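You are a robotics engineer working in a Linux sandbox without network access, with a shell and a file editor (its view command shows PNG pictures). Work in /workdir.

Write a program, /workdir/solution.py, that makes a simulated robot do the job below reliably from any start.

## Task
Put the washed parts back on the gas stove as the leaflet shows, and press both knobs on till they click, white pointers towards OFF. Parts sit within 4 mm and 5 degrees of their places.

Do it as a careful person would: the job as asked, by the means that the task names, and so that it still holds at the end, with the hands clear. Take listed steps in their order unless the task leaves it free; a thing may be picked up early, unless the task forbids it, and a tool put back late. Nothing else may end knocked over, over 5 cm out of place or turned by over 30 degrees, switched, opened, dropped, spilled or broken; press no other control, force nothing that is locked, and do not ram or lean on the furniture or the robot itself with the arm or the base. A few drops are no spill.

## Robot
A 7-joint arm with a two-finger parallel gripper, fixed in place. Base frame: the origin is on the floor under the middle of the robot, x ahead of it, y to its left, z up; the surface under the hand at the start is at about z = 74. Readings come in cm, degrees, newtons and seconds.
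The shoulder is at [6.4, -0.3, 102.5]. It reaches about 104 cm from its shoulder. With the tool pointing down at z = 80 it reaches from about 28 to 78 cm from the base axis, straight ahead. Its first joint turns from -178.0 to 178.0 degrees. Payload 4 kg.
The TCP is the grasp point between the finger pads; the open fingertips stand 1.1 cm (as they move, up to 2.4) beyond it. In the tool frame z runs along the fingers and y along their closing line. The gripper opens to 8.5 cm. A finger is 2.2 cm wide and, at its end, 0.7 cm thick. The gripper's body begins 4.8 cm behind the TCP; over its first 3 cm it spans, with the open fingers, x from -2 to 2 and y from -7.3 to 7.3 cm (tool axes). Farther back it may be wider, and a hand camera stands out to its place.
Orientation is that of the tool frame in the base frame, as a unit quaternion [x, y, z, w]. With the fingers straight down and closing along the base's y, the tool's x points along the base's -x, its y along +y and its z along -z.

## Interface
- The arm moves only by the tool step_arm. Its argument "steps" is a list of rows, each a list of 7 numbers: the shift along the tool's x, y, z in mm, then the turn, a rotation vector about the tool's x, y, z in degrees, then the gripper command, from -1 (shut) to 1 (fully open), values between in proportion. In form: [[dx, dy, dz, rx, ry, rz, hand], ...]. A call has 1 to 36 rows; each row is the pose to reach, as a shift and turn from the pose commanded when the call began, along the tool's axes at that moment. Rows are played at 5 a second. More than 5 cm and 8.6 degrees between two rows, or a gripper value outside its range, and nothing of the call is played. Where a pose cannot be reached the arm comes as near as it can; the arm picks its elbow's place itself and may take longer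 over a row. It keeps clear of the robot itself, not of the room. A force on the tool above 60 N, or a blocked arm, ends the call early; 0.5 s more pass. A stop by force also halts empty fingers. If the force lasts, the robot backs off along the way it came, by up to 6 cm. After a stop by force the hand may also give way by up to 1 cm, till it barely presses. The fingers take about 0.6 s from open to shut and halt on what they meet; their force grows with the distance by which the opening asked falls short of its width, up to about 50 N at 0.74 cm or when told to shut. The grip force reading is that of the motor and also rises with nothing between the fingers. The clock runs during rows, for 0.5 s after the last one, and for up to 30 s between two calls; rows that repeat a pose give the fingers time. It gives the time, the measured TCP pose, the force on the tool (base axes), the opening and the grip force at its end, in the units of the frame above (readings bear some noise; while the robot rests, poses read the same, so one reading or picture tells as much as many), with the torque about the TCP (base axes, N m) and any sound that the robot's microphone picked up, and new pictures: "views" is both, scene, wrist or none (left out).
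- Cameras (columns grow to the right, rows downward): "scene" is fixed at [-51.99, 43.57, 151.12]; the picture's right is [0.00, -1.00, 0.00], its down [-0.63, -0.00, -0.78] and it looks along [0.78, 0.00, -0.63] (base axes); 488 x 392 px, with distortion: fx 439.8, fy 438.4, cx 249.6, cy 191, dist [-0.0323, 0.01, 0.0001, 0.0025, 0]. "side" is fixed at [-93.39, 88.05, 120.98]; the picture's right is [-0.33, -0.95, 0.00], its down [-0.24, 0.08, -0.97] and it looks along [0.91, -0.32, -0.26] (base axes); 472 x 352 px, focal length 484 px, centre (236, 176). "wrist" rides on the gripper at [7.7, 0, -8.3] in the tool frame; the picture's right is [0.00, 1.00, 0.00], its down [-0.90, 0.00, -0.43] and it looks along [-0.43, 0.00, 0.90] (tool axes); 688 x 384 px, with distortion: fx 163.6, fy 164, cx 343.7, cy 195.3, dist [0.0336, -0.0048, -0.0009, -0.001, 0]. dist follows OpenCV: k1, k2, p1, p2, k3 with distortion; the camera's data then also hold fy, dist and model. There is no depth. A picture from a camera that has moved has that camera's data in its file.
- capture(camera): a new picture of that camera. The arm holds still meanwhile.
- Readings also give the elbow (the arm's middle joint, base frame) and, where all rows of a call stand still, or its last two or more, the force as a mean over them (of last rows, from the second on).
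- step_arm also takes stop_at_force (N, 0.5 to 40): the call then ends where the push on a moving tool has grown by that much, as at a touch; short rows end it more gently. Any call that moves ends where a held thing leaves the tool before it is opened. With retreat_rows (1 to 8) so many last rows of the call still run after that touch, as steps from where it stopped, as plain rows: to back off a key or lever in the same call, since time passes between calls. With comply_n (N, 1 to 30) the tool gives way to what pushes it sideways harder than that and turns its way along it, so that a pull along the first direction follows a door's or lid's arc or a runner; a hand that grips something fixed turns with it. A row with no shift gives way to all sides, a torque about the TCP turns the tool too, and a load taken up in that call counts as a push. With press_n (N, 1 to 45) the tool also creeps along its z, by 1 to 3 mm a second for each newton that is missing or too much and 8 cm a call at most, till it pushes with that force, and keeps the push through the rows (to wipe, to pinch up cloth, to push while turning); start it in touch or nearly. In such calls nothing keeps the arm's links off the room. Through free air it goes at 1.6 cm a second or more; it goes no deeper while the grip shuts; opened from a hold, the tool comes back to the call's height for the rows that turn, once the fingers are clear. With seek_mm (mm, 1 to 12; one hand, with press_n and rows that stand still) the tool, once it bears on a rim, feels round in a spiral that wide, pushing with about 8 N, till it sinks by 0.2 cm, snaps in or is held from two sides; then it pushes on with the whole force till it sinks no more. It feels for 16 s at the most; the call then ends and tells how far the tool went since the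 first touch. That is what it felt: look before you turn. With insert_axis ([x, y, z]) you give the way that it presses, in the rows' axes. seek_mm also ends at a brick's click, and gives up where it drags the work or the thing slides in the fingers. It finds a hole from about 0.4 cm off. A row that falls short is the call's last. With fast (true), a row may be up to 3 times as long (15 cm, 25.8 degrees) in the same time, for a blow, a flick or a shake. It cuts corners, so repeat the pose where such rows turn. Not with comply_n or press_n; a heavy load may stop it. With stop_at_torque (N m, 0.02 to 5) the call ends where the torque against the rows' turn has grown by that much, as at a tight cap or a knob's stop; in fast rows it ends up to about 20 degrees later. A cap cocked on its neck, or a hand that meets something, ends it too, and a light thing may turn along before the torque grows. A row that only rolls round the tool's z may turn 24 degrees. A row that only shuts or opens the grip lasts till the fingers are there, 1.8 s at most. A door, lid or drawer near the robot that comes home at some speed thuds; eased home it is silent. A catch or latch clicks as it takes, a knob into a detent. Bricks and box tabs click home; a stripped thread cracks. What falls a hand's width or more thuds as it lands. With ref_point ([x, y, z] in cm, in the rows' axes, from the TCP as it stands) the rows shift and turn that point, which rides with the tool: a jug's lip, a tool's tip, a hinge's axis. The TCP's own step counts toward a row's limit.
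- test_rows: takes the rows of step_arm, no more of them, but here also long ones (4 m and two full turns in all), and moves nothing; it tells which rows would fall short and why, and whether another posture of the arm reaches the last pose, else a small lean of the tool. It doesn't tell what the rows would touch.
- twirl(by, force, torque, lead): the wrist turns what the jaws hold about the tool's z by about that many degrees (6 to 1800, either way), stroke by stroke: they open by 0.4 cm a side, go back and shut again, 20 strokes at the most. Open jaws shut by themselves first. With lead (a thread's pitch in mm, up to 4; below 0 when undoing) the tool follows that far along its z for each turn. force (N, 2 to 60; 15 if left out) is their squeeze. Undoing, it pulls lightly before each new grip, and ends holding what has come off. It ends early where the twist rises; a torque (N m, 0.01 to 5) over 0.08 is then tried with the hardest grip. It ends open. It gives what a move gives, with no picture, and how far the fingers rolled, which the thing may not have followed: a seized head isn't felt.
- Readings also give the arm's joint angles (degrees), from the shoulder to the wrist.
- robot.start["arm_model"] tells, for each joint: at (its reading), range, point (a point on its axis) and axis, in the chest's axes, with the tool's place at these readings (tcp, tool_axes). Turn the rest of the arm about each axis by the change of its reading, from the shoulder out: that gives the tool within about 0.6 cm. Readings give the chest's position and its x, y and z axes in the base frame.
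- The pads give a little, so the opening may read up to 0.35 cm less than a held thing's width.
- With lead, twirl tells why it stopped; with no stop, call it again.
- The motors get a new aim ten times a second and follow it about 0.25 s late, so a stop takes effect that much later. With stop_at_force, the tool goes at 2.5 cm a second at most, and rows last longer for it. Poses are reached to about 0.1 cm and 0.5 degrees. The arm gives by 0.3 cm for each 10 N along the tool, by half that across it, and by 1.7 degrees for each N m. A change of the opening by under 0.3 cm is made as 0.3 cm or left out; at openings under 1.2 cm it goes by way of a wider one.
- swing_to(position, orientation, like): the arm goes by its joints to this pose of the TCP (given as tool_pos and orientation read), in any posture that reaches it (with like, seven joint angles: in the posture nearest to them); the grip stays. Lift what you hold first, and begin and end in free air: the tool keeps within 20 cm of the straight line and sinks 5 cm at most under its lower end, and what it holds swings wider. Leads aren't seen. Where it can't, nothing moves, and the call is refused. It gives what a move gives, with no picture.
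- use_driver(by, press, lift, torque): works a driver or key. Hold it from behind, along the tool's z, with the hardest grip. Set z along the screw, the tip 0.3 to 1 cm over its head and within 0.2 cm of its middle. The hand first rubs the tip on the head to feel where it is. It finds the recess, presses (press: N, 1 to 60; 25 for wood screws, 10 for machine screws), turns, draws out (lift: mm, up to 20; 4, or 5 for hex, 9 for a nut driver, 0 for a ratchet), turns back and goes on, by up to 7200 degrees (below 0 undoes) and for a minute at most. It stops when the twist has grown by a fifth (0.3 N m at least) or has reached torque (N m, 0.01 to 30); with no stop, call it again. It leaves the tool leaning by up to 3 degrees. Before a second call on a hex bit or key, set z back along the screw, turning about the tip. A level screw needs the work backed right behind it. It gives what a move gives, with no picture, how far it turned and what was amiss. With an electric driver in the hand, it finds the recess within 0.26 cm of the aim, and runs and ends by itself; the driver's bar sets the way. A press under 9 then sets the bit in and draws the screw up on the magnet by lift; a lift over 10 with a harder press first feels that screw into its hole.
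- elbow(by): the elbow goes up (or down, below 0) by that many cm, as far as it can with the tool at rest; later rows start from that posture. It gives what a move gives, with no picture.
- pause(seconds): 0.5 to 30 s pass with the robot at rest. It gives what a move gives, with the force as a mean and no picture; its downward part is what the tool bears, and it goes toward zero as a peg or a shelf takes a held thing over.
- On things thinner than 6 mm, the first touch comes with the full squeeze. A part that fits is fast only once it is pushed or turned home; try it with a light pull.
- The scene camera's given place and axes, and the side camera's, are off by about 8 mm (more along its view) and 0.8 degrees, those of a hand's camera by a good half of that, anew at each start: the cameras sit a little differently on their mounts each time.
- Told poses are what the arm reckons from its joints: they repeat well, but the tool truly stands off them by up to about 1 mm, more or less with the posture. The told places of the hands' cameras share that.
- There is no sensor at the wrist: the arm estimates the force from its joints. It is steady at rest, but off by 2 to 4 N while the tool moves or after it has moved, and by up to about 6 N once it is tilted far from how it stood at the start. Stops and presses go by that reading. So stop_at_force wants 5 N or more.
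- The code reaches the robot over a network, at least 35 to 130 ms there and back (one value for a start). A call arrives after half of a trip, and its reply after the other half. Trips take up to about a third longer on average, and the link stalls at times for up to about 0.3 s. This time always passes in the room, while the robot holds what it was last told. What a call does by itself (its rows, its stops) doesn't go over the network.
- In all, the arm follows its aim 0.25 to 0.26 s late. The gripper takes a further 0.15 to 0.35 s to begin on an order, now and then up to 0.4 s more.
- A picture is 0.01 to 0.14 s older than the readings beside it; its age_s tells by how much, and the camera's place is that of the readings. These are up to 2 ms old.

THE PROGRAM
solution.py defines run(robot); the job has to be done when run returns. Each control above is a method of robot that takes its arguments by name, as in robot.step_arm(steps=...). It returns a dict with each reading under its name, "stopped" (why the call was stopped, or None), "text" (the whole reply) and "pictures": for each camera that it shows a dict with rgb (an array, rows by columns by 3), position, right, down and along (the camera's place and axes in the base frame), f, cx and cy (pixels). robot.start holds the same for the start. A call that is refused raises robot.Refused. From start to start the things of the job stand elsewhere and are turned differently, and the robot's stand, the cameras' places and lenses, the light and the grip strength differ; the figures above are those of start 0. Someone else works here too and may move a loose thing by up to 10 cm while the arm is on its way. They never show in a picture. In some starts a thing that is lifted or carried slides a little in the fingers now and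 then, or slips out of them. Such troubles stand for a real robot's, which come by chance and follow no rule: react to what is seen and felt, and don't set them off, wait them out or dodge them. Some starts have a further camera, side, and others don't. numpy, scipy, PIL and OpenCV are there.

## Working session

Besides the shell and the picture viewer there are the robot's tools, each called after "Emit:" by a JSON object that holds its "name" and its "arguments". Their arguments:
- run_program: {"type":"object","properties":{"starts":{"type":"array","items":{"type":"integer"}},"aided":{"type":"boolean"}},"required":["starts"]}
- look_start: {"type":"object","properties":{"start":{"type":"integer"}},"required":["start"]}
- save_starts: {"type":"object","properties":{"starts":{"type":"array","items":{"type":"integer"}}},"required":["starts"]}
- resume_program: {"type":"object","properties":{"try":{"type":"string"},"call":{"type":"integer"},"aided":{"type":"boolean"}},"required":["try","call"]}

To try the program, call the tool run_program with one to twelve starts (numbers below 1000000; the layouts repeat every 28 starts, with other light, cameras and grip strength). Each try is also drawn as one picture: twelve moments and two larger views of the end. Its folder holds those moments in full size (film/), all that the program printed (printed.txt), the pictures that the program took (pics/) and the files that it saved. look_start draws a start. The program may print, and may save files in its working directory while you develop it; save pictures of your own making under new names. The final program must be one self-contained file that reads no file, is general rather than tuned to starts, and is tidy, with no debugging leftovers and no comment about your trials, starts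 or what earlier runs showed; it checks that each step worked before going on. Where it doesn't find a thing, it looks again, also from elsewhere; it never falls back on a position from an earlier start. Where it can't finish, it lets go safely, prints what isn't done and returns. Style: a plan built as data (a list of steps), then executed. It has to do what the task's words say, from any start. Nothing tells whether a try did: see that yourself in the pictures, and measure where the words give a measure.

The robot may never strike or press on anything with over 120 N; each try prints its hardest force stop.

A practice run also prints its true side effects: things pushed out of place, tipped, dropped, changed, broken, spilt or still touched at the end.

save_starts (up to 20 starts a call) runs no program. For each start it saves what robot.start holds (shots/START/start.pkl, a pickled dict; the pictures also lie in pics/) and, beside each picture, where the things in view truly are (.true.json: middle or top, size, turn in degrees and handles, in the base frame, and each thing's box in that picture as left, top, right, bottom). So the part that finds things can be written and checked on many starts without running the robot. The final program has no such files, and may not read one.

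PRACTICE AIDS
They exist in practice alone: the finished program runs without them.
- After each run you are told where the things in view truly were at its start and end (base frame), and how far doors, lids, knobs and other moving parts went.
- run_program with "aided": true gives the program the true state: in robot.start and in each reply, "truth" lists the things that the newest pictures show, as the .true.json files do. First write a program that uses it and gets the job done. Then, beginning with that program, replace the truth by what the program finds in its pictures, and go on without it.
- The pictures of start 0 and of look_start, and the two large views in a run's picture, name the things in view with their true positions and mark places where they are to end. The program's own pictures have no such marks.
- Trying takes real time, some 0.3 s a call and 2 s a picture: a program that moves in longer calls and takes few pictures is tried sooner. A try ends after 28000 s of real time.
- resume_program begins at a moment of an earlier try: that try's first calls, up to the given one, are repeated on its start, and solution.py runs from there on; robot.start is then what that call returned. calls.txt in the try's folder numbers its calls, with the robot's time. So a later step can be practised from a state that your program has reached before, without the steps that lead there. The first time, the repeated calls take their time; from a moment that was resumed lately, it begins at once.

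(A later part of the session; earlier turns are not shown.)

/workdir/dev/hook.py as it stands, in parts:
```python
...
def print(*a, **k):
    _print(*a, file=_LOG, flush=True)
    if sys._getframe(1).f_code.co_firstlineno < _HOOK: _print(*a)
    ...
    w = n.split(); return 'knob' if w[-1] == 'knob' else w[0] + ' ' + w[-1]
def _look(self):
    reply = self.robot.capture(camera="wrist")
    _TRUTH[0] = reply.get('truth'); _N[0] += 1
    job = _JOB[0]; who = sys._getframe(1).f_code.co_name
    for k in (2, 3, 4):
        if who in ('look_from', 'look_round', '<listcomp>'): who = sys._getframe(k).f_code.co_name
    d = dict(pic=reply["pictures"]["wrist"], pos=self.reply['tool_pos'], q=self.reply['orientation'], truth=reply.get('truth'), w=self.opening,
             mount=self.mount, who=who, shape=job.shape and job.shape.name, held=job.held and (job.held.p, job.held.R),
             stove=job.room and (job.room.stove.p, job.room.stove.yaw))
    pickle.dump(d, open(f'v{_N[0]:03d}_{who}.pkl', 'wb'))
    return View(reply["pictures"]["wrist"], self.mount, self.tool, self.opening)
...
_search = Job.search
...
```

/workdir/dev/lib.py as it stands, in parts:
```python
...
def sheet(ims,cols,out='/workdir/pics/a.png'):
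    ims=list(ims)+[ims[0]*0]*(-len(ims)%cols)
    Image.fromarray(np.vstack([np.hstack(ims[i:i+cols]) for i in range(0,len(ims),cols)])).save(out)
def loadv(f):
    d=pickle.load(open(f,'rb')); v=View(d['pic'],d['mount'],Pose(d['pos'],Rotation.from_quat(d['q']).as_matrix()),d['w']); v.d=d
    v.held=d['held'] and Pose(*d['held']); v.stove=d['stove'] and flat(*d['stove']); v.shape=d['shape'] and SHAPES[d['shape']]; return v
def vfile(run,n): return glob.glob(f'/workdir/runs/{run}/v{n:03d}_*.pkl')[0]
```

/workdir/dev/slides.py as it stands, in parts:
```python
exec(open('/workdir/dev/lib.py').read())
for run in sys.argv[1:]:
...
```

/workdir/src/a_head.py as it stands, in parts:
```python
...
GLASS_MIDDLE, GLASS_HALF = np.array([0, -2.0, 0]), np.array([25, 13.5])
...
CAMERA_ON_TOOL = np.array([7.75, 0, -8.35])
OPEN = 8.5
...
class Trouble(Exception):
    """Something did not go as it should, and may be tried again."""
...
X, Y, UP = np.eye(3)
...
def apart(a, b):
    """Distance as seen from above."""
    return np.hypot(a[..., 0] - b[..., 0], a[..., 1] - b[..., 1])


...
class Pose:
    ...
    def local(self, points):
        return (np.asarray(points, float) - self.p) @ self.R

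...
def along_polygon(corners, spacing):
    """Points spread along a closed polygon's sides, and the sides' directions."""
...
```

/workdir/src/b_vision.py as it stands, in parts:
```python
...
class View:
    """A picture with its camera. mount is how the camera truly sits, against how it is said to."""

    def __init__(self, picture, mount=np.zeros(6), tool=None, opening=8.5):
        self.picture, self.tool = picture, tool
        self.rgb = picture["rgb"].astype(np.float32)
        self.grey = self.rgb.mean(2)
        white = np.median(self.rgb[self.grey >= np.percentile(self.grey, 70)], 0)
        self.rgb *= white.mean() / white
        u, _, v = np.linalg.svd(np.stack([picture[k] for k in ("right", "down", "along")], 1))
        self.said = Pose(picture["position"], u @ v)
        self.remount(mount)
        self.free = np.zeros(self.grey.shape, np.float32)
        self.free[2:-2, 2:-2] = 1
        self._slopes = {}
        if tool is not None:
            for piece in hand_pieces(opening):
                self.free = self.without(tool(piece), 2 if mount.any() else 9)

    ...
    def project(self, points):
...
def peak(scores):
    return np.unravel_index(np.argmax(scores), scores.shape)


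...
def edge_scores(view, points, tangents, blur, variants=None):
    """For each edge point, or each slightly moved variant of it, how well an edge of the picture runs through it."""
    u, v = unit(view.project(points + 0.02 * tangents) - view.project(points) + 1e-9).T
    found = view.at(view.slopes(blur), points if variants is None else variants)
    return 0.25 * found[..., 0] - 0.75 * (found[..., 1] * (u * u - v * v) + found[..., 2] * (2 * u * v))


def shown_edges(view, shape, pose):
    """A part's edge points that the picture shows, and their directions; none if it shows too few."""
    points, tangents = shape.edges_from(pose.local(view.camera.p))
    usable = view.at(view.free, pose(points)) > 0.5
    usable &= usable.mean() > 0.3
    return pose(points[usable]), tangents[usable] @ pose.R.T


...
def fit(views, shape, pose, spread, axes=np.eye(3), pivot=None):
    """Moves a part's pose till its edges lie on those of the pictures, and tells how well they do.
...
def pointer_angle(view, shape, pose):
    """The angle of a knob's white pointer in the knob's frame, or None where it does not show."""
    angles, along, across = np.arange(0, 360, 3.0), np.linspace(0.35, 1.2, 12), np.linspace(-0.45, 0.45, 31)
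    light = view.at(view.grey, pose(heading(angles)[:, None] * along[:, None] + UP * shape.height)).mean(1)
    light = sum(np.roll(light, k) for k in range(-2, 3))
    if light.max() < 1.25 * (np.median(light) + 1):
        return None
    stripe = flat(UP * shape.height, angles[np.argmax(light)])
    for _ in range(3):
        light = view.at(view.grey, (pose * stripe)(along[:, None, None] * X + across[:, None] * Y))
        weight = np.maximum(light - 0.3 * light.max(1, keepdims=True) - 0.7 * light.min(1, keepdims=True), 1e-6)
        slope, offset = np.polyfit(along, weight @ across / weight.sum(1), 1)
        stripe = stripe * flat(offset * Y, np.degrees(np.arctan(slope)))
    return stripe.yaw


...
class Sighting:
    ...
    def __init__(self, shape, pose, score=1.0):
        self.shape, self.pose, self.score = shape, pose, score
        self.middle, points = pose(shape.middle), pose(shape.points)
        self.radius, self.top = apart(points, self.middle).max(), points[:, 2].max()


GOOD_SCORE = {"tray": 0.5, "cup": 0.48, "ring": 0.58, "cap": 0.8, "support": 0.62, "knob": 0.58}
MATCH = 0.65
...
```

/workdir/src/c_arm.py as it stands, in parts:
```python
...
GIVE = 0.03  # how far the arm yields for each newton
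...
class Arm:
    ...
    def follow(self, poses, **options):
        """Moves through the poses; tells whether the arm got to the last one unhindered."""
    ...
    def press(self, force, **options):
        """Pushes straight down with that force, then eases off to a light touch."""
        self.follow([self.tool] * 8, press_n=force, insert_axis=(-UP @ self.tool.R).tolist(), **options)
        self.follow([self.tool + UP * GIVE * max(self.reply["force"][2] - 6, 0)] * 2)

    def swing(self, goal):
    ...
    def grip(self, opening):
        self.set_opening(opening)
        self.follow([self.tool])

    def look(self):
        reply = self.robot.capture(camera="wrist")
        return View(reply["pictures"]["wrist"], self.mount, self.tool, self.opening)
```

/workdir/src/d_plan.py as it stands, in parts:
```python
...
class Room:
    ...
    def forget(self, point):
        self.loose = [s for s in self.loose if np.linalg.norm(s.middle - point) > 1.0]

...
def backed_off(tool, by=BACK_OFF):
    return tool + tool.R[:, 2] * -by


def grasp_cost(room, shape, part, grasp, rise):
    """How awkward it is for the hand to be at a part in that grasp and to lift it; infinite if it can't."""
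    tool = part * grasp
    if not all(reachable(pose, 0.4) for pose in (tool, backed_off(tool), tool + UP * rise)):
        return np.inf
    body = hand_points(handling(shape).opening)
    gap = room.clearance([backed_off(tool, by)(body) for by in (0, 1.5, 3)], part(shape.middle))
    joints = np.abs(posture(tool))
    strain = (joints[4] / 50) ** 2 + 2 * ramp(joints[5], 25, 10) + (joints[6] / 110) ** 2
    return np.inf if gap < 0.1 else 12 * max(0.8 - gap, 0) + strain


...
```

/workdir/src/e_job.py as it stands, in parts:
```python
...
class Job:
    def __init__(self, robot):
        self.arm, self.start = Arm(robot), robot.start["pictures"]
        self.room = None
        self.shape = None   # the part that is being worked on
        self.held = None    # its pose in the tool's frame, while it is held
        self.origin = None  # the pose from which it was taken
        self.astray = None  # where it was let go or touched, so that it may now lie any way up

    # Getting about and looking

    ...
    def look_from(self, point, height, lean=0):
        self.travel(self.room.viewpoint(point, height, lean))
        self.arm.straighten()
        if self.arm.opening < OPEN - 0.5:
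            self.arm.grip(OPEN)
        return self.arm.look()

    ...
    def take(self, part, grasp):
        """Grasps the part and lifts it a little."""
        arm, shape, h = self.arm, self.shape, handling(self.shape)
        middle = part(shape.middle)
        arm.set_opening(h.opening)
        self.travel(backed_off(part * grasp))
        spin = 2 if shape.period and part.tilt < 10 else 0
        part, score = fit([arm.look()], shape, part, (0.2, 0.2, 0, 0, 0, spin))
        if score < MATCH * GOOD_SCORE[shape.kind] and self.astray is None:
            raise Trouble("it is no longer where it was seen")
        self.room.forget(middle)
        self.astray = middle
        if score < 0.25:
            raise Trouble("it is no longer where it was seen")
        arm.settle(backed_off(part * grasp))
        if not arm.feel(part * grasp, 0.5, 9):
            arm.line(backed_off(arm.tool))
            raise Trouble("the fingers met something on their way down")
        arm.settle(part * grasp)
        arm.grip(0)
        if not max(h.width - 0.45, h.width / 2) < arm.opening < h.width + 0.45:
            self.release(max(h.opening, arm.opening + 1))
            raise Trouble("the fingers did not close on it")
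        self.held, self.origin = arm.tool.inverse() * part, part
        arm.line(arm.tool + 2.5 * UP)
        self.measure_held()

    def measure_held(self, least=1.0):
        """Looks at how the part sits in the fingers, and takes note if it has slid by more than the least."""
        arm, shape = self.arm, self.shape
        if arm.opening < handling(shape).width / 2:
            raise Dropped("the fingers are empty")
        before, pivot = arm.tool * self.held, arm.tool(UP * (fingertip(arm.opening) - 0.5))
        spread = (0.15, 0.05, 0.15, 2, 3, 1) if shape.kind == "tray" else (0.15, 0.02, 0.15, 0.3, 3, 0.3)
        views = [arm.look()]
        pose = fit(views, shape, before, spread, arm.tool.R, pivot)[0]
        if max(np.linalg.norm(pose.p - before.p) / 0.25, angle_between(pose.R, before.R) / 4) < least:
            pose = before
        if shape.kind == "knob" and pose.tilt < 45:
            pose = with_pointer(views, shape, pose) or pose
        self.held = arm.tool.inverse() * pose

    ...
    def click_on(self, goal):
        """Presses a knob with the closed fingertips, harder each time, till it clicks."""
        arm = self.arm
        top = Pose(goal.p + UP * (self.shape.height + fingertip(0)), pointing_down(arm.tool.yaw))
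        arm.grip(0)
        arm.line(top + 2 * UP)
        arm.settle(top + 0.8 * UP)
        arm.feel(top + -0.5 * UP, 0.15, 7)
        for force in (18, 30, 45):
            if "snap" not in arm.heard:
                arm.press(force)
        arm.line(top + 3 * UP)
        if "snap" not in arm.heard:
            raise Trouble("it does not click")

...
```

```bash
cd /workdir && python3 - <<'E'
def sub(p,old,new):
    s=open(p).read(); assert s.count(old)==1,(p,old); open(p,'w').write(s.replace(old,new))
b='/workdir/src/b_vision.py'
sub(b,'''    angles, along, across = np.arange(0, 360, 3.0), np.linspace(0.35, 1.2, 12), np.linspace(-0.45, 0.45, 31)''',
'''    angles, along, across = np.arange(0, 360, 3.0), np.linspace(0.3, 1.25, 12), np.linspace(-0.4, 0.4, 41)''')
sub(b,'''        weight = np.maximum(light - 0.3 * light.max(1, keepdims=True) - 0.7 * light.min(1, keepdims=True), 1e-6)
        slope, offset = np.polyfit(along, weight @ across / weight.sum(1), 1)
''','''        rise = np.gradient(cv2.blur(light, (5, 1)), axis=1)
        sides = [np.maximum(edge - 0.5 * edge.max(1, keepdims=True), 1e-6) for edge in (rise, -rise)]
        slope, offset = np.polyfit(along, np.mean([side @ across / side.sum(1) for side in sides], 0), 1)
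''')
sub(b,'''    def __init__(self, picture, mount=np.zeros(6), tool=None, opening=8.5):
        self.picture, self.tool = picture, tool
''','''    def __init__(self, picture, mount=np.zeros(6), tool=None, opening=OPEN, stove=None):
        self.picture, self.tool, self.stove = picture, tool, stove
''')
sub(b,'''def shown_edges(view, shape, pose):''','''def behind_stove(stove, eye, points):
    """Which points the stove's glass hides from an eye."""
    eye, points = stove.local(eye), stove.local(points)
    crossing = eye + (points - eye) * eye[2] / np.maximum(eye[2] - points[:, 2:], 1e-3)
    return (points[:, 2] < -1) & (eye[2] > 0) & (np.abs(crossing - GLASS_MIDDLE)[:, :2] < GLASS_HALF + 0.2).all(1)


def shown_edges(view, shape, pose):''')
sub(b,'''    usable &= usable.mean() > 0.3
''','''    if view.stove is not None:
        usable &= ~behind_stove(view.stove, view.camera.p, pose(points))
    usable &= usable.mean() > 0.3
''')
c='/workdir/src/c_arm.py'
sub(c,'''        self.follow([self.tool + UP * GIVE * max(self.reply["force"][2] - 6, 0)] * 2)
''','''        for _ in range(8):
            if self.reply["force"][2] > 8:
                self.follow([self.tool + UP * GIVE * (self.reply["force"][2] - 3)] * 2)
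''')
sub(c,'''    def look(self):
        reply = self.robot.capture(camera="wrist")
        return View(reply["pictures"]["wrist"], self.mount, self.tool, self.opening)
''','''    def look(self, stove=None):
        reply = self.robot.capture(camera="wrist")
        return View(reply["pictures"]["wrist"], self.mount, self.tool, self.opening, stove)
''')
d='/workdir/src/d_plan.py'
sub(d,'''    return np.inf if gap < 0.1 else 12 * max(0.8 - gap, 0) + strain
''','''    hidden = behind_stove(room.stove, backed_off(tool)(CAMERA_ON_TOOL), part(shape.points[::9])).mean()
    return np.inf if gap < 0.1 else 12 * max(0.8 - gap, 0) + strain + 3 * hidden
''')
e='/workdir/src/e_job.py'
sub(e,'''            self.arm.grip(OPEN)
        return self.arm.look()''','''            self.arm.grip(OPEN)
        return self.arm.look(self.room.stove)''')
sub(e,'''        part, score = fit([arm.look()], shape, part, (0.2, 0.2, 0, 0, 0, spin))
        if score < MATCH * GOOD_SCORE[shape.kind] and self.astray is None:
            raise Trouble("it is no longer where it was seen")
        self.room.forget(middle)
        self.astray = middle
        if score < 0.25:
            raise Trouble("it is no longer where it was seen")
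''','''        pose, score = fit([arm.look(self.room.stove)], shape, part, (0.2, 0.2, 0, 0, 0, spin))
        if score > MATCH * GOOD_SCORE[shape.kind]:
            part = pose
        elif self.missed is None or apart(self.missed, middle) > 0.4:
            self.missed = middle
            raise Trouble("it is no longer where it was seen")
        self.room.forget(middle)
        self.astray, self.missed = middle, None
''')
sub(e,'''        self.astray = None  # where it was let go or touched, so that it may now lie any way up
''','''        self.astray = None  # where it was let go or touched, so that it may now lie any way up
        self.missed = None  # where it did not show from close by; if it is found there again, it is there
''')
sub(e,'views = [arm.look()]\n','views = [arm.look(self.room.stove)]\n')
sub(e,'for force in (18, 30, 45):','for force in (20, 32, 45, 45):')
h='/workdir/dev/hook.py'
sub(h,'def _look(self):','def _look(self, stove=None):')
sub(h,'self.tool, self.opening)\nArm.look','self.tool, self.opening, stove)\nArm.look')
sub('/workdir/dev/lib.py',"v.shape=d['shape'] and","v.shape=d['shape'] and") 
E
dev/build.sh; for f in runs/0*/log.txt; do awk -v f=$f '/^== /{s=$2" "$3" "$4} /DROP/{print f, s, $0}' $f; done | cut -c1-120
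```

```text
1530 solution.py
runs/012_start1/log.txt left knob t=523.1   DROP at tool [-39.31 -14.05  11.12] stopped in row 7: th w 0.0 t 547.4
runs/012_start1/log.txt right knob t=638.3   DROP at tool [39.4  -8.91 12.87] stopped in row 15: t w 0.0 t 664.2
runs/012_start6/log.txt right knob t=550.4   DROP at tool [38.32 -6.71 12.62] stopped in row 13: t w 0.0 t 574.0
runs/012_start8/log.txt left burner cup   DROP at tool [ -2.48 -20.19   5.5 ] stopped in row 4: th w 2.6 t 192.4
runs/012_start8/log.txt left knob t=573.5   DROP at tool [-46.93 -22.95  -2.36] stopped in row 3: th w 0.0 t 597.2
runs/013_start10/log.txt right burner cup   DROP at tool [  3.99 -30.89   6.76] stopped in row 5: th w 1.35 t 235.9
runs/013_start10/log.txt right burner cap   DROP at tool [ 45.21 -25.56   5.48] stopped in row 4: th w 3.08 t 544.3
runs/013_start10/log.txt right burner cap   DROP at tool [ 33.95 -10.27   9.59] stopped in row 13: t w 0.0 t 599.0
runs/013_start10/log.txt left knob t=758.4   DROP at tool [-55.67 -16.72  -2.31] stopped in row 3: th w 2.15 t 780.5
runs/013_start15/log.txt left burner cup   DROP at tool [ -4.05 -26.74  -2.31] stopped in row 3: th w 2.93 t 194.2
runs/013_start15/log.txt left pan support   DROP at tool [-34.9   -1.11  10.86] stopped in row 4: th w 0.0 t 507.8
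runs/013_start15/log.txt left knob t=676.7   DROP at tool [-30.54 -15.33   6.8 ] stopped in row 13: t w 0.0 t 701.5
runs/013_start9/log.txt right burner cup   DROP at tool [ 21.3  -20.98   6.78] stopped in row 7: th w 3.36 t 238.7
```

Emit:
{"name": "run_program", "arguments": {"starts": [12,17,18,19,20,21], "aided": true}}

```text
start 12: the program ran to its end; ended at 636 s after 410 calls; force stops 0; side effects: none; picture: runs/014_start12/film.png
truly, at the start (base frame, cm): gas stove middle [46.6, 47.3, 78.8], turned -51.0 degrees; large drip tray middle [57.4, 7.2, 74.8], turned -52.0 degrees; large burner cup middle [26.9, 32.4, 75.2], turned -45.0 degrees; large brass burner ring middle [38.1, 21.0, 74.9], turned -38.0 degrees; large burner cap middle [13.2, 48.0, 74.8], turned -35.0 degrees; large pan support middle [23.8, 85.5, 77.4], turned 87.0 degrees; small drip tray middle [2.4, 69.8, 74.8], turned -123.0 degrees; small burner cup middle [32.6, 27.2, 75.2], turned -44.0 degrees; small brass burner ring middle [20.7, 41.4, 74.9], turned 148.0 degrees; small burner cap middle [45.4, 14.8, 74.8], turned -108.0 degrees; small pan support middle [84.4, 26.6, 77.4], turned 32.0 degrees; stove knob middle [16.0, 63.4, 75.1], turned 55.0 degrees; stove knob middle [78.4, 7.7, 75.1], turned 137.0 degrees
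truly, at the end (base frame, cm): gas stove middle [46.6, 47.3, 78.8], turned -51.0 degrees; large drip tray middle [38.9, 58.4, 82.6], turned -15.0 degrees; large burner cup middle [39.0, 58.5, 83.8], turned -51.0 degrees; large brass burner ring middle [38.9, 58.4, 85.3], turned -14.0 degrees; large burner cap middle [39.0, 58.4, 86.3], turned -57.0 degrees; large pan support middle [39.0, 58.5, 85.2], turned 39.0 degrees; small drip tray middle [55.8, 37.6, 82.6], turned -174.0 degrees; small burner cup middle [55.9, 37.4, 83.8], turned -79.0 degrees; small brass burner ring middle [55.8, 37.4, 85.3], turned 111.0 degrees; small burner cap middle [55.8, 37.4, 86.3], turned -83.0 degrees; small pan support middle [55.8, 37.4, 85.2], turned 39.0 degrees; stove knob middle [35.5, 43.7, 83.0], turned -52.0 degrees; stove knob middle [40.7, 37.2, 83.0], turned -52.0 degrees
left drip tray: it is no longer where it was seen
All parts are back on the stove.

start 17: the program ran to its end; ended at 613 s after 399 calls; force stops 0; side effects: none; picture: runs/014_start17/film.png
truly, at the start (base frame, cm): gas stove middle [58.0, 43.0, 78.8], turned -48.0 degrees; large drip tray middle [66.9, 3.3, 74.8], turned -48.0 degrees; large burner cup middle [37.6, 28.9, 75.2], turned -40.0 degrees; large brass burner ring middle [48.9, 18.5, 74.9], turned -141.0 degrees; large burner cap middle [26.4, 57.8, 74.8], turned -55.0 degrees; large pan support middle [41.3, 84.5, 77.4], turned -170.0 degrees; small drip tray middle [16.3, 51.3, 74.8], turned -133.0 degrees; small burner cup middle [41.2, 22.2, 75.2], turned 134.0 degrees; small brass burner ring middle [31.9, 37.9, 74.9], turned 68.0 degrees; small burner cap middle [56.9, 12.6, 74.8], turned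 174.0 degrees; small pan support middle [89.1, 10.6, 77.4], turned 108.0 degrees; stove knob middle [11.8, 65.2, 75.1], turned -97.0 degrees; stove knob middle [73.8, 15.3, 75.1], turned 96.0 degrees
truly, at the end (base frame, cm): gas stove middle [58.0, 43.0, 78.8], turned -48.0 degrees; large drip tray middle [49.6, 53.6, 82.6], turned -19.0 degrees; large burner cup middle [49.7, 53.8, 83.8], turned -43.0 degrees; large brass burner ring middle [49.7, 53.7, 85.3], turned -114.0 degrees; large burner cap middle [49.7, 53.7, 86.3], turned -88.0 degrees; large pan support middle [49.7, 53.8, 85.2], turned -138.0 degrees; small drip tray middle [67.6, 33.6, 82.6], turned -150.0 degrees; small burner cup middle [67.7, 33.6, 83.8], turned 26.0 degrees; small brass burner ring middle [67.8, 33.7, 85.3], turned 80.0 degrees; small burner cap middle [67.8, 33.7, 86.3], turned -173.0 degrees; small pan support middle [67.7, 33.7, 85.2], turned 131.0 degrees; stove knob middle [52.7, 32.6, 83.0], turned -49.0 degrees; stove knob middle [47.1, 38.8, 83.0], turned -47.0 degrees
All parts are back on the stove.

start 18: the program ran to its end; ended at 690 s after 407 calls; force stops 0; side effects: none; picture: runs/014_start18/film.png
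truly, at the start (base frame, cm): gas stove middle [61.9, -0.8, 78.8], turned -91.0 degrees; large drip tray middle [44.2, -35.1, 74.8], turned -93.0 degrees; large burner cup middle [40.3, 29.8, 75.2], turned -165.0 degrees; large brass burner ring middle [38.2, 0.2, 74.9], turned 44.0 degrees; large burner cap middle [41.5, 10.9, 74.8], turned 1.0 degrees; large pan support middle [78.3, 38.1, 77.4], turned 33.0 degrees; small drip tray middle [37.6, 47.1, 74.8], turned 9.0 degrees; small burner cup middle [41.6, 21.2, 75.2], turned 177.0 degrees; small brass burner ring middle [33.2, 12.5, 74.9], turned -177.0 degrees; small burner cap middle [33.1, -22.2, 74.8], turned 37.0 degrees; small pan support middle [66.4, -45.4, 77.4], turned -165.0 degrees; stove knob middle [56.5, 44.9, 75.1], turned 99.0 degrees; stove knob middle [42.1, -49.2, 75.1], turned 92.0 degrees
truly, at the end (base frame, cm): gas stove middle [61.9, -0.8, 78.8], turned -91.0 degrees; large drip tray middle [63.1, 12.6, 82.6], turned -50.0 degrees; large burner cup middle [63.2, 12.8, 83.8], turned 164.0 degrees; large brass burner ring middle [63.1, 12.7, 85.3], turned 58.0 degrees; large burner cap middle [63.2, 12.6, 86.3], turned 0.0 degrees; large pan support middle [63.2, 12.7, 85.2], turned -1.0 degrees; small drip tray middle [62.6, -14.3, 82.6], turned -72.0 degrees; small burner cup middle [62.6, -14.3, 83.8], turned 123.0 degrees; small brass burner ring middle [62.5, -14.3, 85.3], turned 154.0 degrees; small burner cap middle [62.5, -14.2, 86.3], turned 67.0 degrees; small pan support middle [62.6, -14.3, 85.2], turned -91.0 degrees; stove knob middle [57.3, 25.5, 75.1], turned 42.0 degrees; stove knob middle [42.1, -49.2, 75.1], turned 92.0 degrees
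left pan support: it slipped out of the fingers
left knob: it slipped out of the fingers
left knob: it slipped out of the fingers
Stopped: the knob lies where the fingers cannot get at it. Not done: left knob, right knob.

start 19: the program ran to its end; ended at 642 s after 416 calls; force stops 0; side effects: none; picture: runs/014_start19/film.png
truly, at the start (base frame, cm): gas stove middle [46.4, 38.7, 78.8], turned -43.0 degrees; large drip tray middle [55.5, -0.9, 74.8], turned -44.0 degrees; large burner cup middle [24.8, 25.1, 75.2], turned -11.0 degrees; large brass burner ring middle [37.5, 10.6, 74.9], turned -115.0 degrees; large burner cap middle [12.5, 38.0, 74.8], turned -27.0 degrees; large pan support middle [25.8, 73.1, 77.4], turned -28.0 degrees; small drip tray middle [13.8, 59.4, 74.8], turned -42.0 degrees; small burner cup middle [30.8, 17.9, 75.2], turned 173.0 degrees; small brass burner ring middle [19.4, 32.1, 74.9], turned -50.0 degrees; small burner cap middle [45.3, 5.0, 74.8], turned -45.0 degrees; small pan support middle [76.8, 6.4, 77.4], turned -123.0 degrees; stove knob middle [7.0, 71.1, 75.1], turned -107.0 degrees; stove knob middle [72.3, -9.0, 75.1], turned 62.0 degrees
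truly, at the end (base frame, cm): gas stove middle [46.4, 38.7, 78.8], turned -43.0 degrees; large drip tray middle [37.0, 48.4, 82.6], turned -11.0 degrees; large burner cup middle [37.1, 48.6, 83.8], turned -9.0 degrees; large brass burner ring middle [37.2, 48.6, 85.3], turned -83.0 degrees; large burner cap middle [37.1, 48.6, 86.3], turned -54.0 degrees; large pan support middle [37.2, 48.6, 85.2], turned -43.0 degrees; small drip tray middle [56.9, 30.2, 82.6], turned -85.0 degrees; small burner cup middle [57.1, 30.3, 83.8], turned 162.0 degrees; small brass burner ring middle [57.0, 30.3, 85.3], turned -93.0 degrees; small burner cap middle [57.0, 30.4, 86.3], turned -28.0 degrees; small pan support middle [57.0, 30.3, 85.2], turned -43.0 degrees; stove knob middle [35.9, 33.5, 83.0], turned -43.0 degrees; stove knob middle [42.1, 27.8, 83.0], turned -42.0 degrees
All parts are back on the stove.

start 20: the program ran to its end; ended at 655 s after 430 calls; force stops 0; side effects: none; picture: runs/014_start20/film.png
truly, at the start (base frame, cm): gas stove middle [65.6, 10.8, 78.8], turned -91.0 degrees; large drip tray middle [52.1, -28.9, 74.8], turned -72.0 degrees; large burner cup middle [44.5, 12.9, 75.2], turned -104.0 degrees; large brass burner ring middle [43.3, -3.5, 74.9], turned -90.0 degrees; large burner cap middle [43.8, 35.1, 74.8], turned 142.0 degrees; large pan support middle [79.1, 48.7, 77.4], turned -12.0 degrees; small drip tray middle [43.5, 56.7, 74.8], turned 152.0 degrees; small burner cup middle [38.5, 4.6, 75.2], turned -68.0 degrees; small brass burner ring middle [43.8, 24.5, 74.9], turned -90.0 degrees; small burner cap middle [41.3, -12.8, 74.8], turned 61.0 degrees; small pan support middle [78.3, -34.8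, 77.4], turned 106.0 degrees; stove knob middle [65.1, 58.3, 75.1], turned 42.0 degrees; stove knob middle [60.5, -41.2, 75.1], turned -76.0 degrees
truly, at the end (base frame, cm): gas stove middle [65.6, 10.8, 78.8], turned -91.0 degrees; large drip tray middle [66.7, 24.3, 82.6], turned 2.0 degrees; large burner cup middle [66.9, 24.3, 83.8], turned -105.0 degrees; large brass burner ring middle [66.8, 24.3, 85.3], turned -60.0 degrees; large burner cap middle [66.8, 24.4, 86.3], turned 126.0 degrees; large pan support middle [66.8, 24.3, 85.2], turned 89.0 degrees; small drip tray middle [66.1, -2.7, 82.6], turned 93.0 degrees; small burner cup middle [66.3, -2.7, 83.8], turned -84.0 degrees; small brass burner ring middle [66.3, -2.7, 85.3], turned -121.0 degrees; small burner cap middle [66.3, -2.8, 86.3], turned 75.0 degrees; small pan support middle [66.3, -2.8, 85.2], turned 89.0 degrees; stove knob middle [54.7, 15.2, 83.0], turned -91.0 degrees; stove knob middle [54.6, 6.8, 83.0], turned -91.0 degrees
left pan support: it is no longer where it was seen
All parts are back on the stove.

start 21: the program ran to its end; ended at 826 s after 470 calls; force stops 0; side effects: none; picture: runs/014_start21/film.png
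truly, at the start (base frame, cm): gas stove middle [43.4, 52.1, 78.8], turned -46.0 degrees; large drip tray middle [55.5, 7.6, 74.8], turned -40.0 degrees; large burner cup middle [24.6, 38.2, 75.2], turned -35.0 degrees; large brass burner ring middle [37.8, 25.1, 74.9], turned -51.0 degrees; large burner cap middle [14.1, 50.6, 74.8], turned -45.0 degrees; large pan support middle [19.2, 84.8, 77.4], turned 172.0 degrees; small drip tray middle [1.6, 59.2, 74.8], turned -68.0 degrees; small burner cup middle [28.4, 28.8, 75.2], turned -75.0 degrees; small brass burner ring middle [19.0, 44.5, 74.9], turned 40.0 degrees; small burner cap middle [42.8, 17.7, 74.8], turned 136.0 degrees; small pan support middle [76.2, 31.1, 77.4], turned -23.0 degrees; stove knob middle [13.9, 64.9, 75.1], turned -23.0 degrees; stove knob middle [61.2, 23.8, 75.1], turned 116.0 degrees
truly, at the end (base frame, cm): gas stove middle [43.4, 52.1, 78.8], turned -46.0 degrees; large drip tray middle [34.7, 62.4, 82.6], turned 35.0 degrees; large burner cup middle [34.7, 62.5, 83.8], turned -36.0 degrees; large brass burner ring middle [34.7, 62.6, 85.3], turned -22.0 degrees; large burner cap middle [34.7, 62.6, 86.3], turned -61.0 degrees; large pan support middle [34.7, 62.4, 85.2], turned 134.0 degrees; small drip tray middle [53.3, 42.9, 82.6], turned -113.0 degrees; small burner cup middle [53.4, 43.0, 83.8], turned -80.0 degrees; small brass burner ring middle [53.5, 43.0, 85.3], turned 9.0 degrees; small burner cap middle [53.5, 43.1, 86.3], turned 149.0 degrees; small pan support middle [53.5, 43.0, 85.2], turned -47.0 degrees; stove knob middle [32.6, 47.5, 83.0], turned -47.0 degrees; stove knob middle [38.4, 41.5, 83.0], turned -46.0 degrees
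left pan support: it slipped out of the fingers
right pan support: it slipped out of the fingers
All parts are back on the stove.
```

```bash
cd /workdir; sed -n '/== left knob/,$p' runs/014_start18/log.txt | cut -c1-220; ls runs/014_start18/ | tail -15; tail -5 runs/014_start18/calls.txt | cut -c1-200
```

```text
== left knob t=569.6 joints [-17.5, 32.4, 6.3, 83.4, -3.8, 64.2, 3.4]
  v99 scan [('knob', 1.07)]
  v100 take knob score 0.63 moved [ 0.01 -0.01  0.  ] [-0.    0.    0.38] | before err [ 0.09 -0.02  0.01] tilt 0.0/0 yaw 1.2 | after err [ 0.07 -0.02  0.01] tilt 0.0/0 yaw 0.8
  grip w 3.29 f 37.8 tilt 180
  v101 measure_held knob score 0.60 moved [ 0.1   0.08 -0.09] [0.23 0.17 0.03] | before err [-0.06 -0.09 -0.03] tilt 0.0/0 yaw -0.2 | after err [-0.03  0.04  0.06] tilt 0.3/0 yaw -0.2
  pointer err [-0.06 -0.09 -0.03] tilt 0.0/0 yaw -0.5 -0.3
  DROP at tool [-28.57 -10.56   6.66] stopped in row 13: t w 1.68 t 592.5
left knob: it slipped out of the fingers
  SEARCH v107 41s -> (array([-31.42, -11.23,  -6.65]), 'err [0.   0.05 0.01] tilt 0.0/0 yaw -0.0')
  v108 take knob score 0.64 moved [-0.04  0.   -0.  ] [ 0.   -0.   -0.19] | before err [0.   0.05 0.01] tilt 0.0/0 yaw -0.0 | after err [0.   0.   0.01] tilt 0.0/0 yaw 0.2
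  grip w 3.31 f 37.7 tilt 180
  v109 measure_held knob score 0.63 moved [ 0.09  0.03 -0.08] [0.14 0.22 0.07] | before err [ 0.   -0.07  0.01] tilt 0.0/0 yaw 0.2 | after err [0.03 0.02 0.1 ] tilt 0.3/0 yaw 0.1
  pointer err [ 0.   -0.07  0.01] tilt 0.0/0 yaw -0.0 -0.2
  DROP at tool [-28.86 -11.49   6.67] stopped in row 7: th w 0.0 t 646.5
left knob: it slipped out of the fingers
  SEARCH v115 44s -> (array([-26.26,  -6.17,  -6.65]), 'err [0.04 0.06 0.01] tilt 180.0/180 yaw -95.3')
Stopped: the knob lies where the fingers cannot get at it. Not done: left knob, right knob.
v101_measure_held.pkl
v102_search.pkl
v103_search.pkl
v104_search.pkl
v105_search.pkl
v106_search.pkl
v107_search.pkl
v108_take.pkl
v109_measure_held.pkl
v110_search.pkl
v111_search.pkl
v112_search.pkl
v113_search.pkl
v114_search.pkl
v115_search.pkl
403 680.9 s step_arm
404 681.0 s capture
405 682.8 s step_arm
406 682.8 s capture
407 689.7 s step_arm
```

View /workdir/runs/014_start18/film.png

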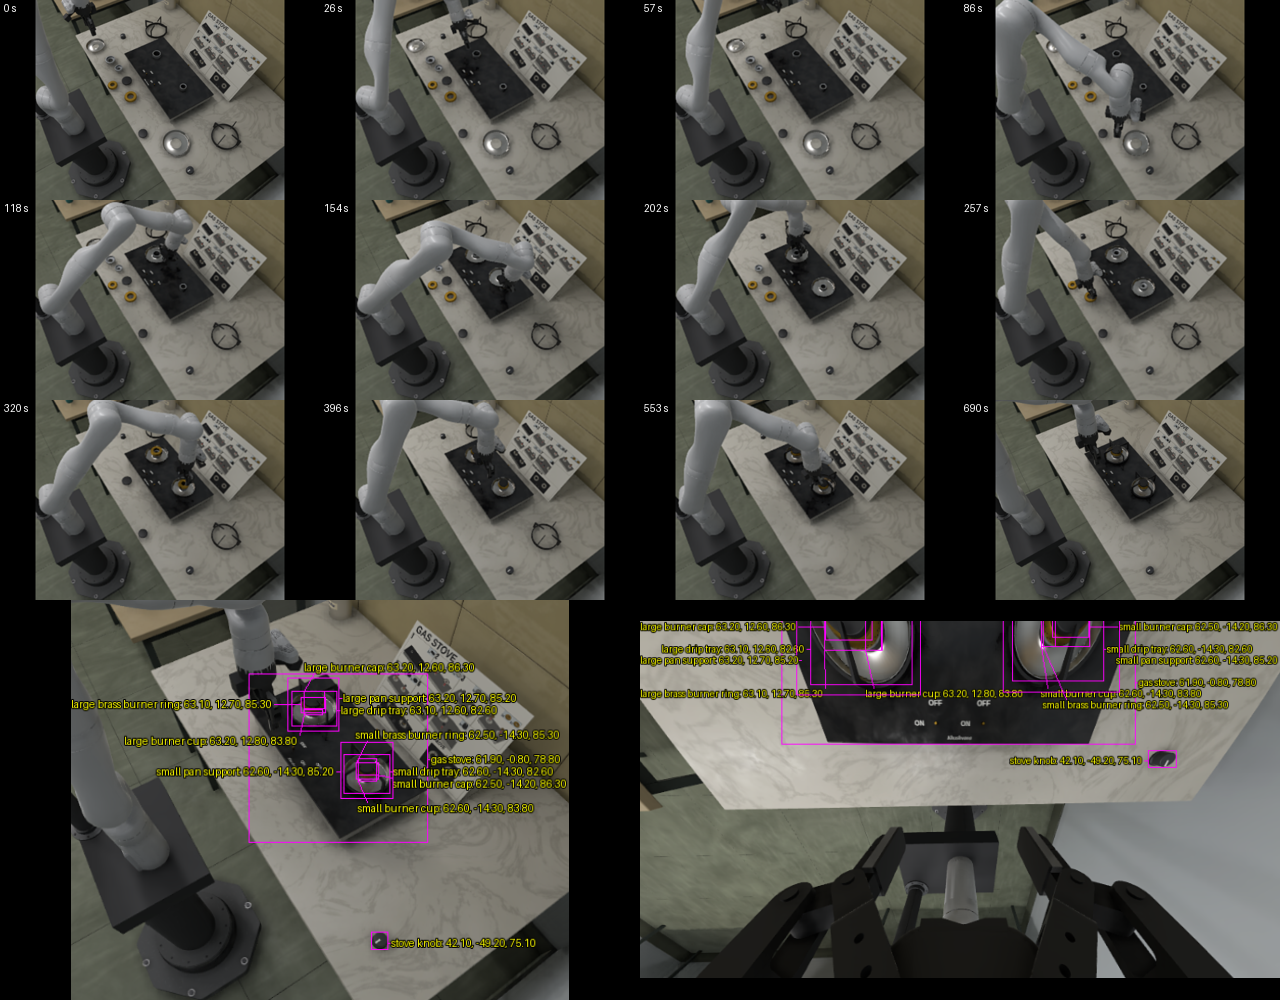

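```bash
cd /workdir && cat > /tmp/t24.py <<'E'
exec(open('/workdir/dev/lib.py').read())
ims=[]
for n in (110,112,113,114,115,108):
    v=loadv(vfile('014_start18',n)); S=v.stove
    k=4; im=cv2.resize((255*(v.rgb.clip(0,255)/255)**.55).astype(np.uint8),None,fx=k,fy=k,interpolation=cv2.INTER_CUBIC)
    for z,c in ((0,(255,0,0)),(-7.75,(0,255,0))):
        p,_=along_polygon(np.array([(-25,-15.5,z),(25,-15.5,z),(25,11.5,z),(-25,11.5,z)],float),1)
        p=S(p); p=p[v.camera.local(p)[:,2]>1]
        for u in (v.project(p)+.5)*k-.5: cv2.circle(im,tuple(int(x) for x in np.round(u)),2,c,-1)
    c=v.project(S((-26.26,-6.17,-5)))*k
    print(S.local(v.camera.p))
    ims.append(cv2.getRectSubPix(im,(640,640),tuple(float(x) for x in c)))
sheet(ims,3)
E
python3 /tmp/t24.py
```

```text
[-38.28 -18.25  17.73]
[-19.02  -5.65  17.77]
[-32.82 -10.41  12.82]
[-28.46  -2.34  18.63]
[-19.56  -3.3   18.8 ]
[-38.64 -11.6    7.32]
```

View /workdir/pics/a.png

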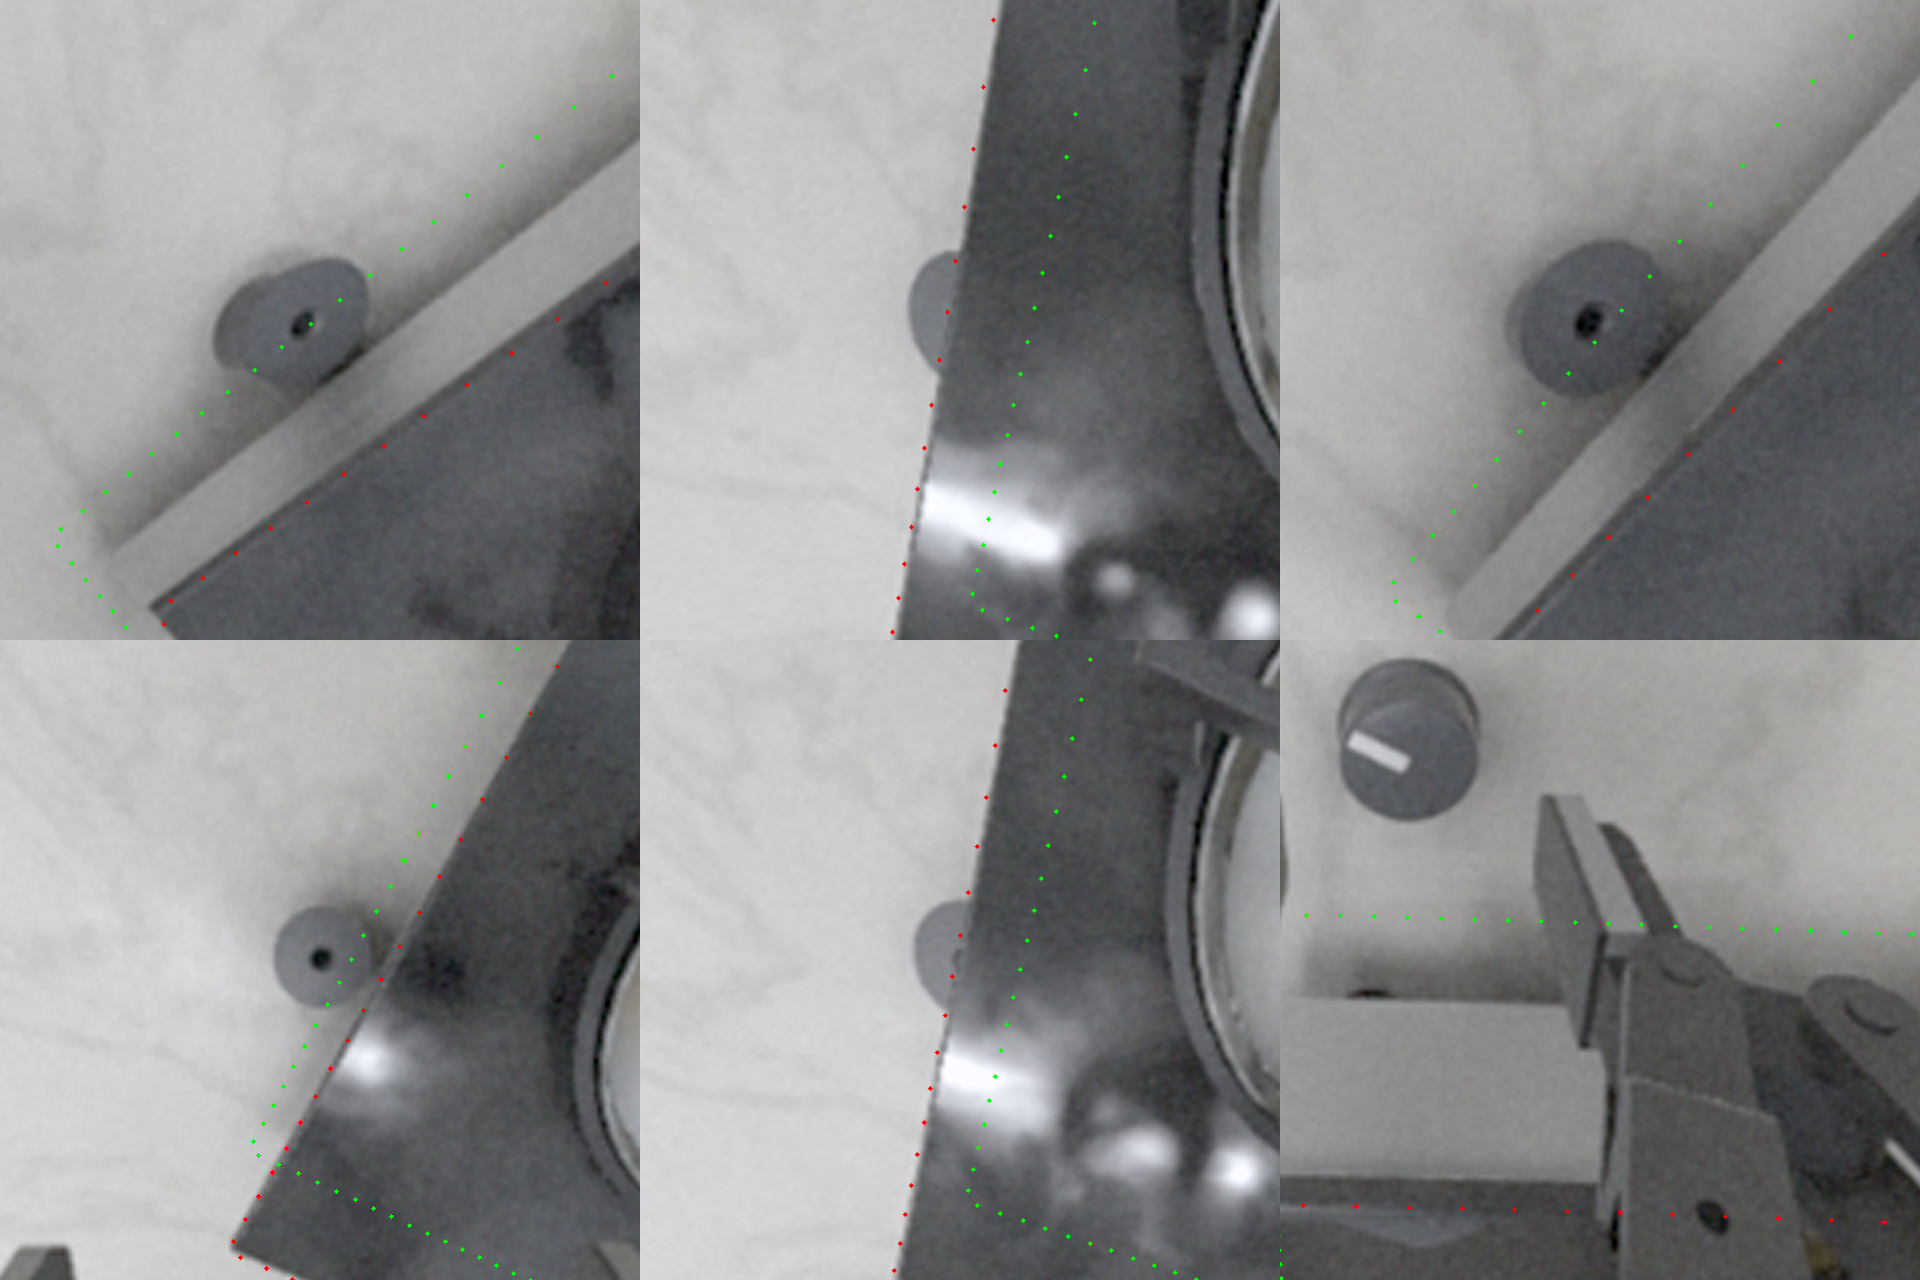

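```bash
cd /workdir && cat > /tmp/t25.py <<'E'
exec(open('/workdir/dev/lib.py').read())
import random
fs=sorted(glob.glob('/workdir/runs/014_start*/v*_take.pkl')+glob.glob('/workdir/runs/014_start*/v*_search.pkl')+glob.glob('/workdir/runs/014_start*/v*_inspect.pkl'))
ins=np.arange(-0.6,2.6,0.05); zs=np.arange(-7.75,0.3,0.05)
tot={k:np.zeros((len(zs),len(ins))) for k in ('side','front')}; cnt={k:0 for k in tot}
for f in fs:
    v=loadv(f); S=v.stove; c=S.local(v.camera.p)
    if c[2]>22: continue
    if abs(c[0])>30 and abs(c[0])<50 and -25<c[1]<10: k='side'; n=np.sign(c[0])*X; t=Y; base=25*n+Y*np.clip(c[1],-10,5)
    elif c[1]<-19 and abs(c[0])<22: k='front'; n=-Y; t=X; base=-15.5*Y+X*np.clip(c[0],-18,18)
    else: continue
    pts=base+np.linspace(-4,4,15)[:,None]*t
    var=pts+(-ins[None,:,None,None]*n+zs[:,None,None,None]*UP)
    sc=edge_scores(v,S(pts),np.tile(S.R@t,(15,1)),0.7,S(var.reshape(-1,15,3))).mean(1).reshape(len(zs),len(ins))
    tot[k]+=sc; cnt[k]+=1
print(cnt)
for k,T in tot.items():
    T=T/cnt[k]
    for _ in range(5):
        i,j=peak(T); print(k,'inset %.2f z %.2f score %.2f'%(ins[j],zs[i],T[i,j])); T[max(i-10,0):i+10]=0
E
python3 /tmp/t25.py
```

```text
{'side': 65, 'front': 36}
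side inset 1.10 z -5.70 score 0.52
side inset 0.10 z -0.60 score 0.47
side inset 0.75 z -5.20 score 0.38
side inset 1.45 z -6.25 score 0.33
side inset 0.45 z -1.15 score 0.30
front inset 0.80 z -5.70 score 0.32
front inset 0.80 z -6.65 score 0.30
front inset 1.20 z -7.70 score 0.30
front inset 1.00 z -7.20 score 0.30
front inset 0.60 z -5.20 score 0.29
```

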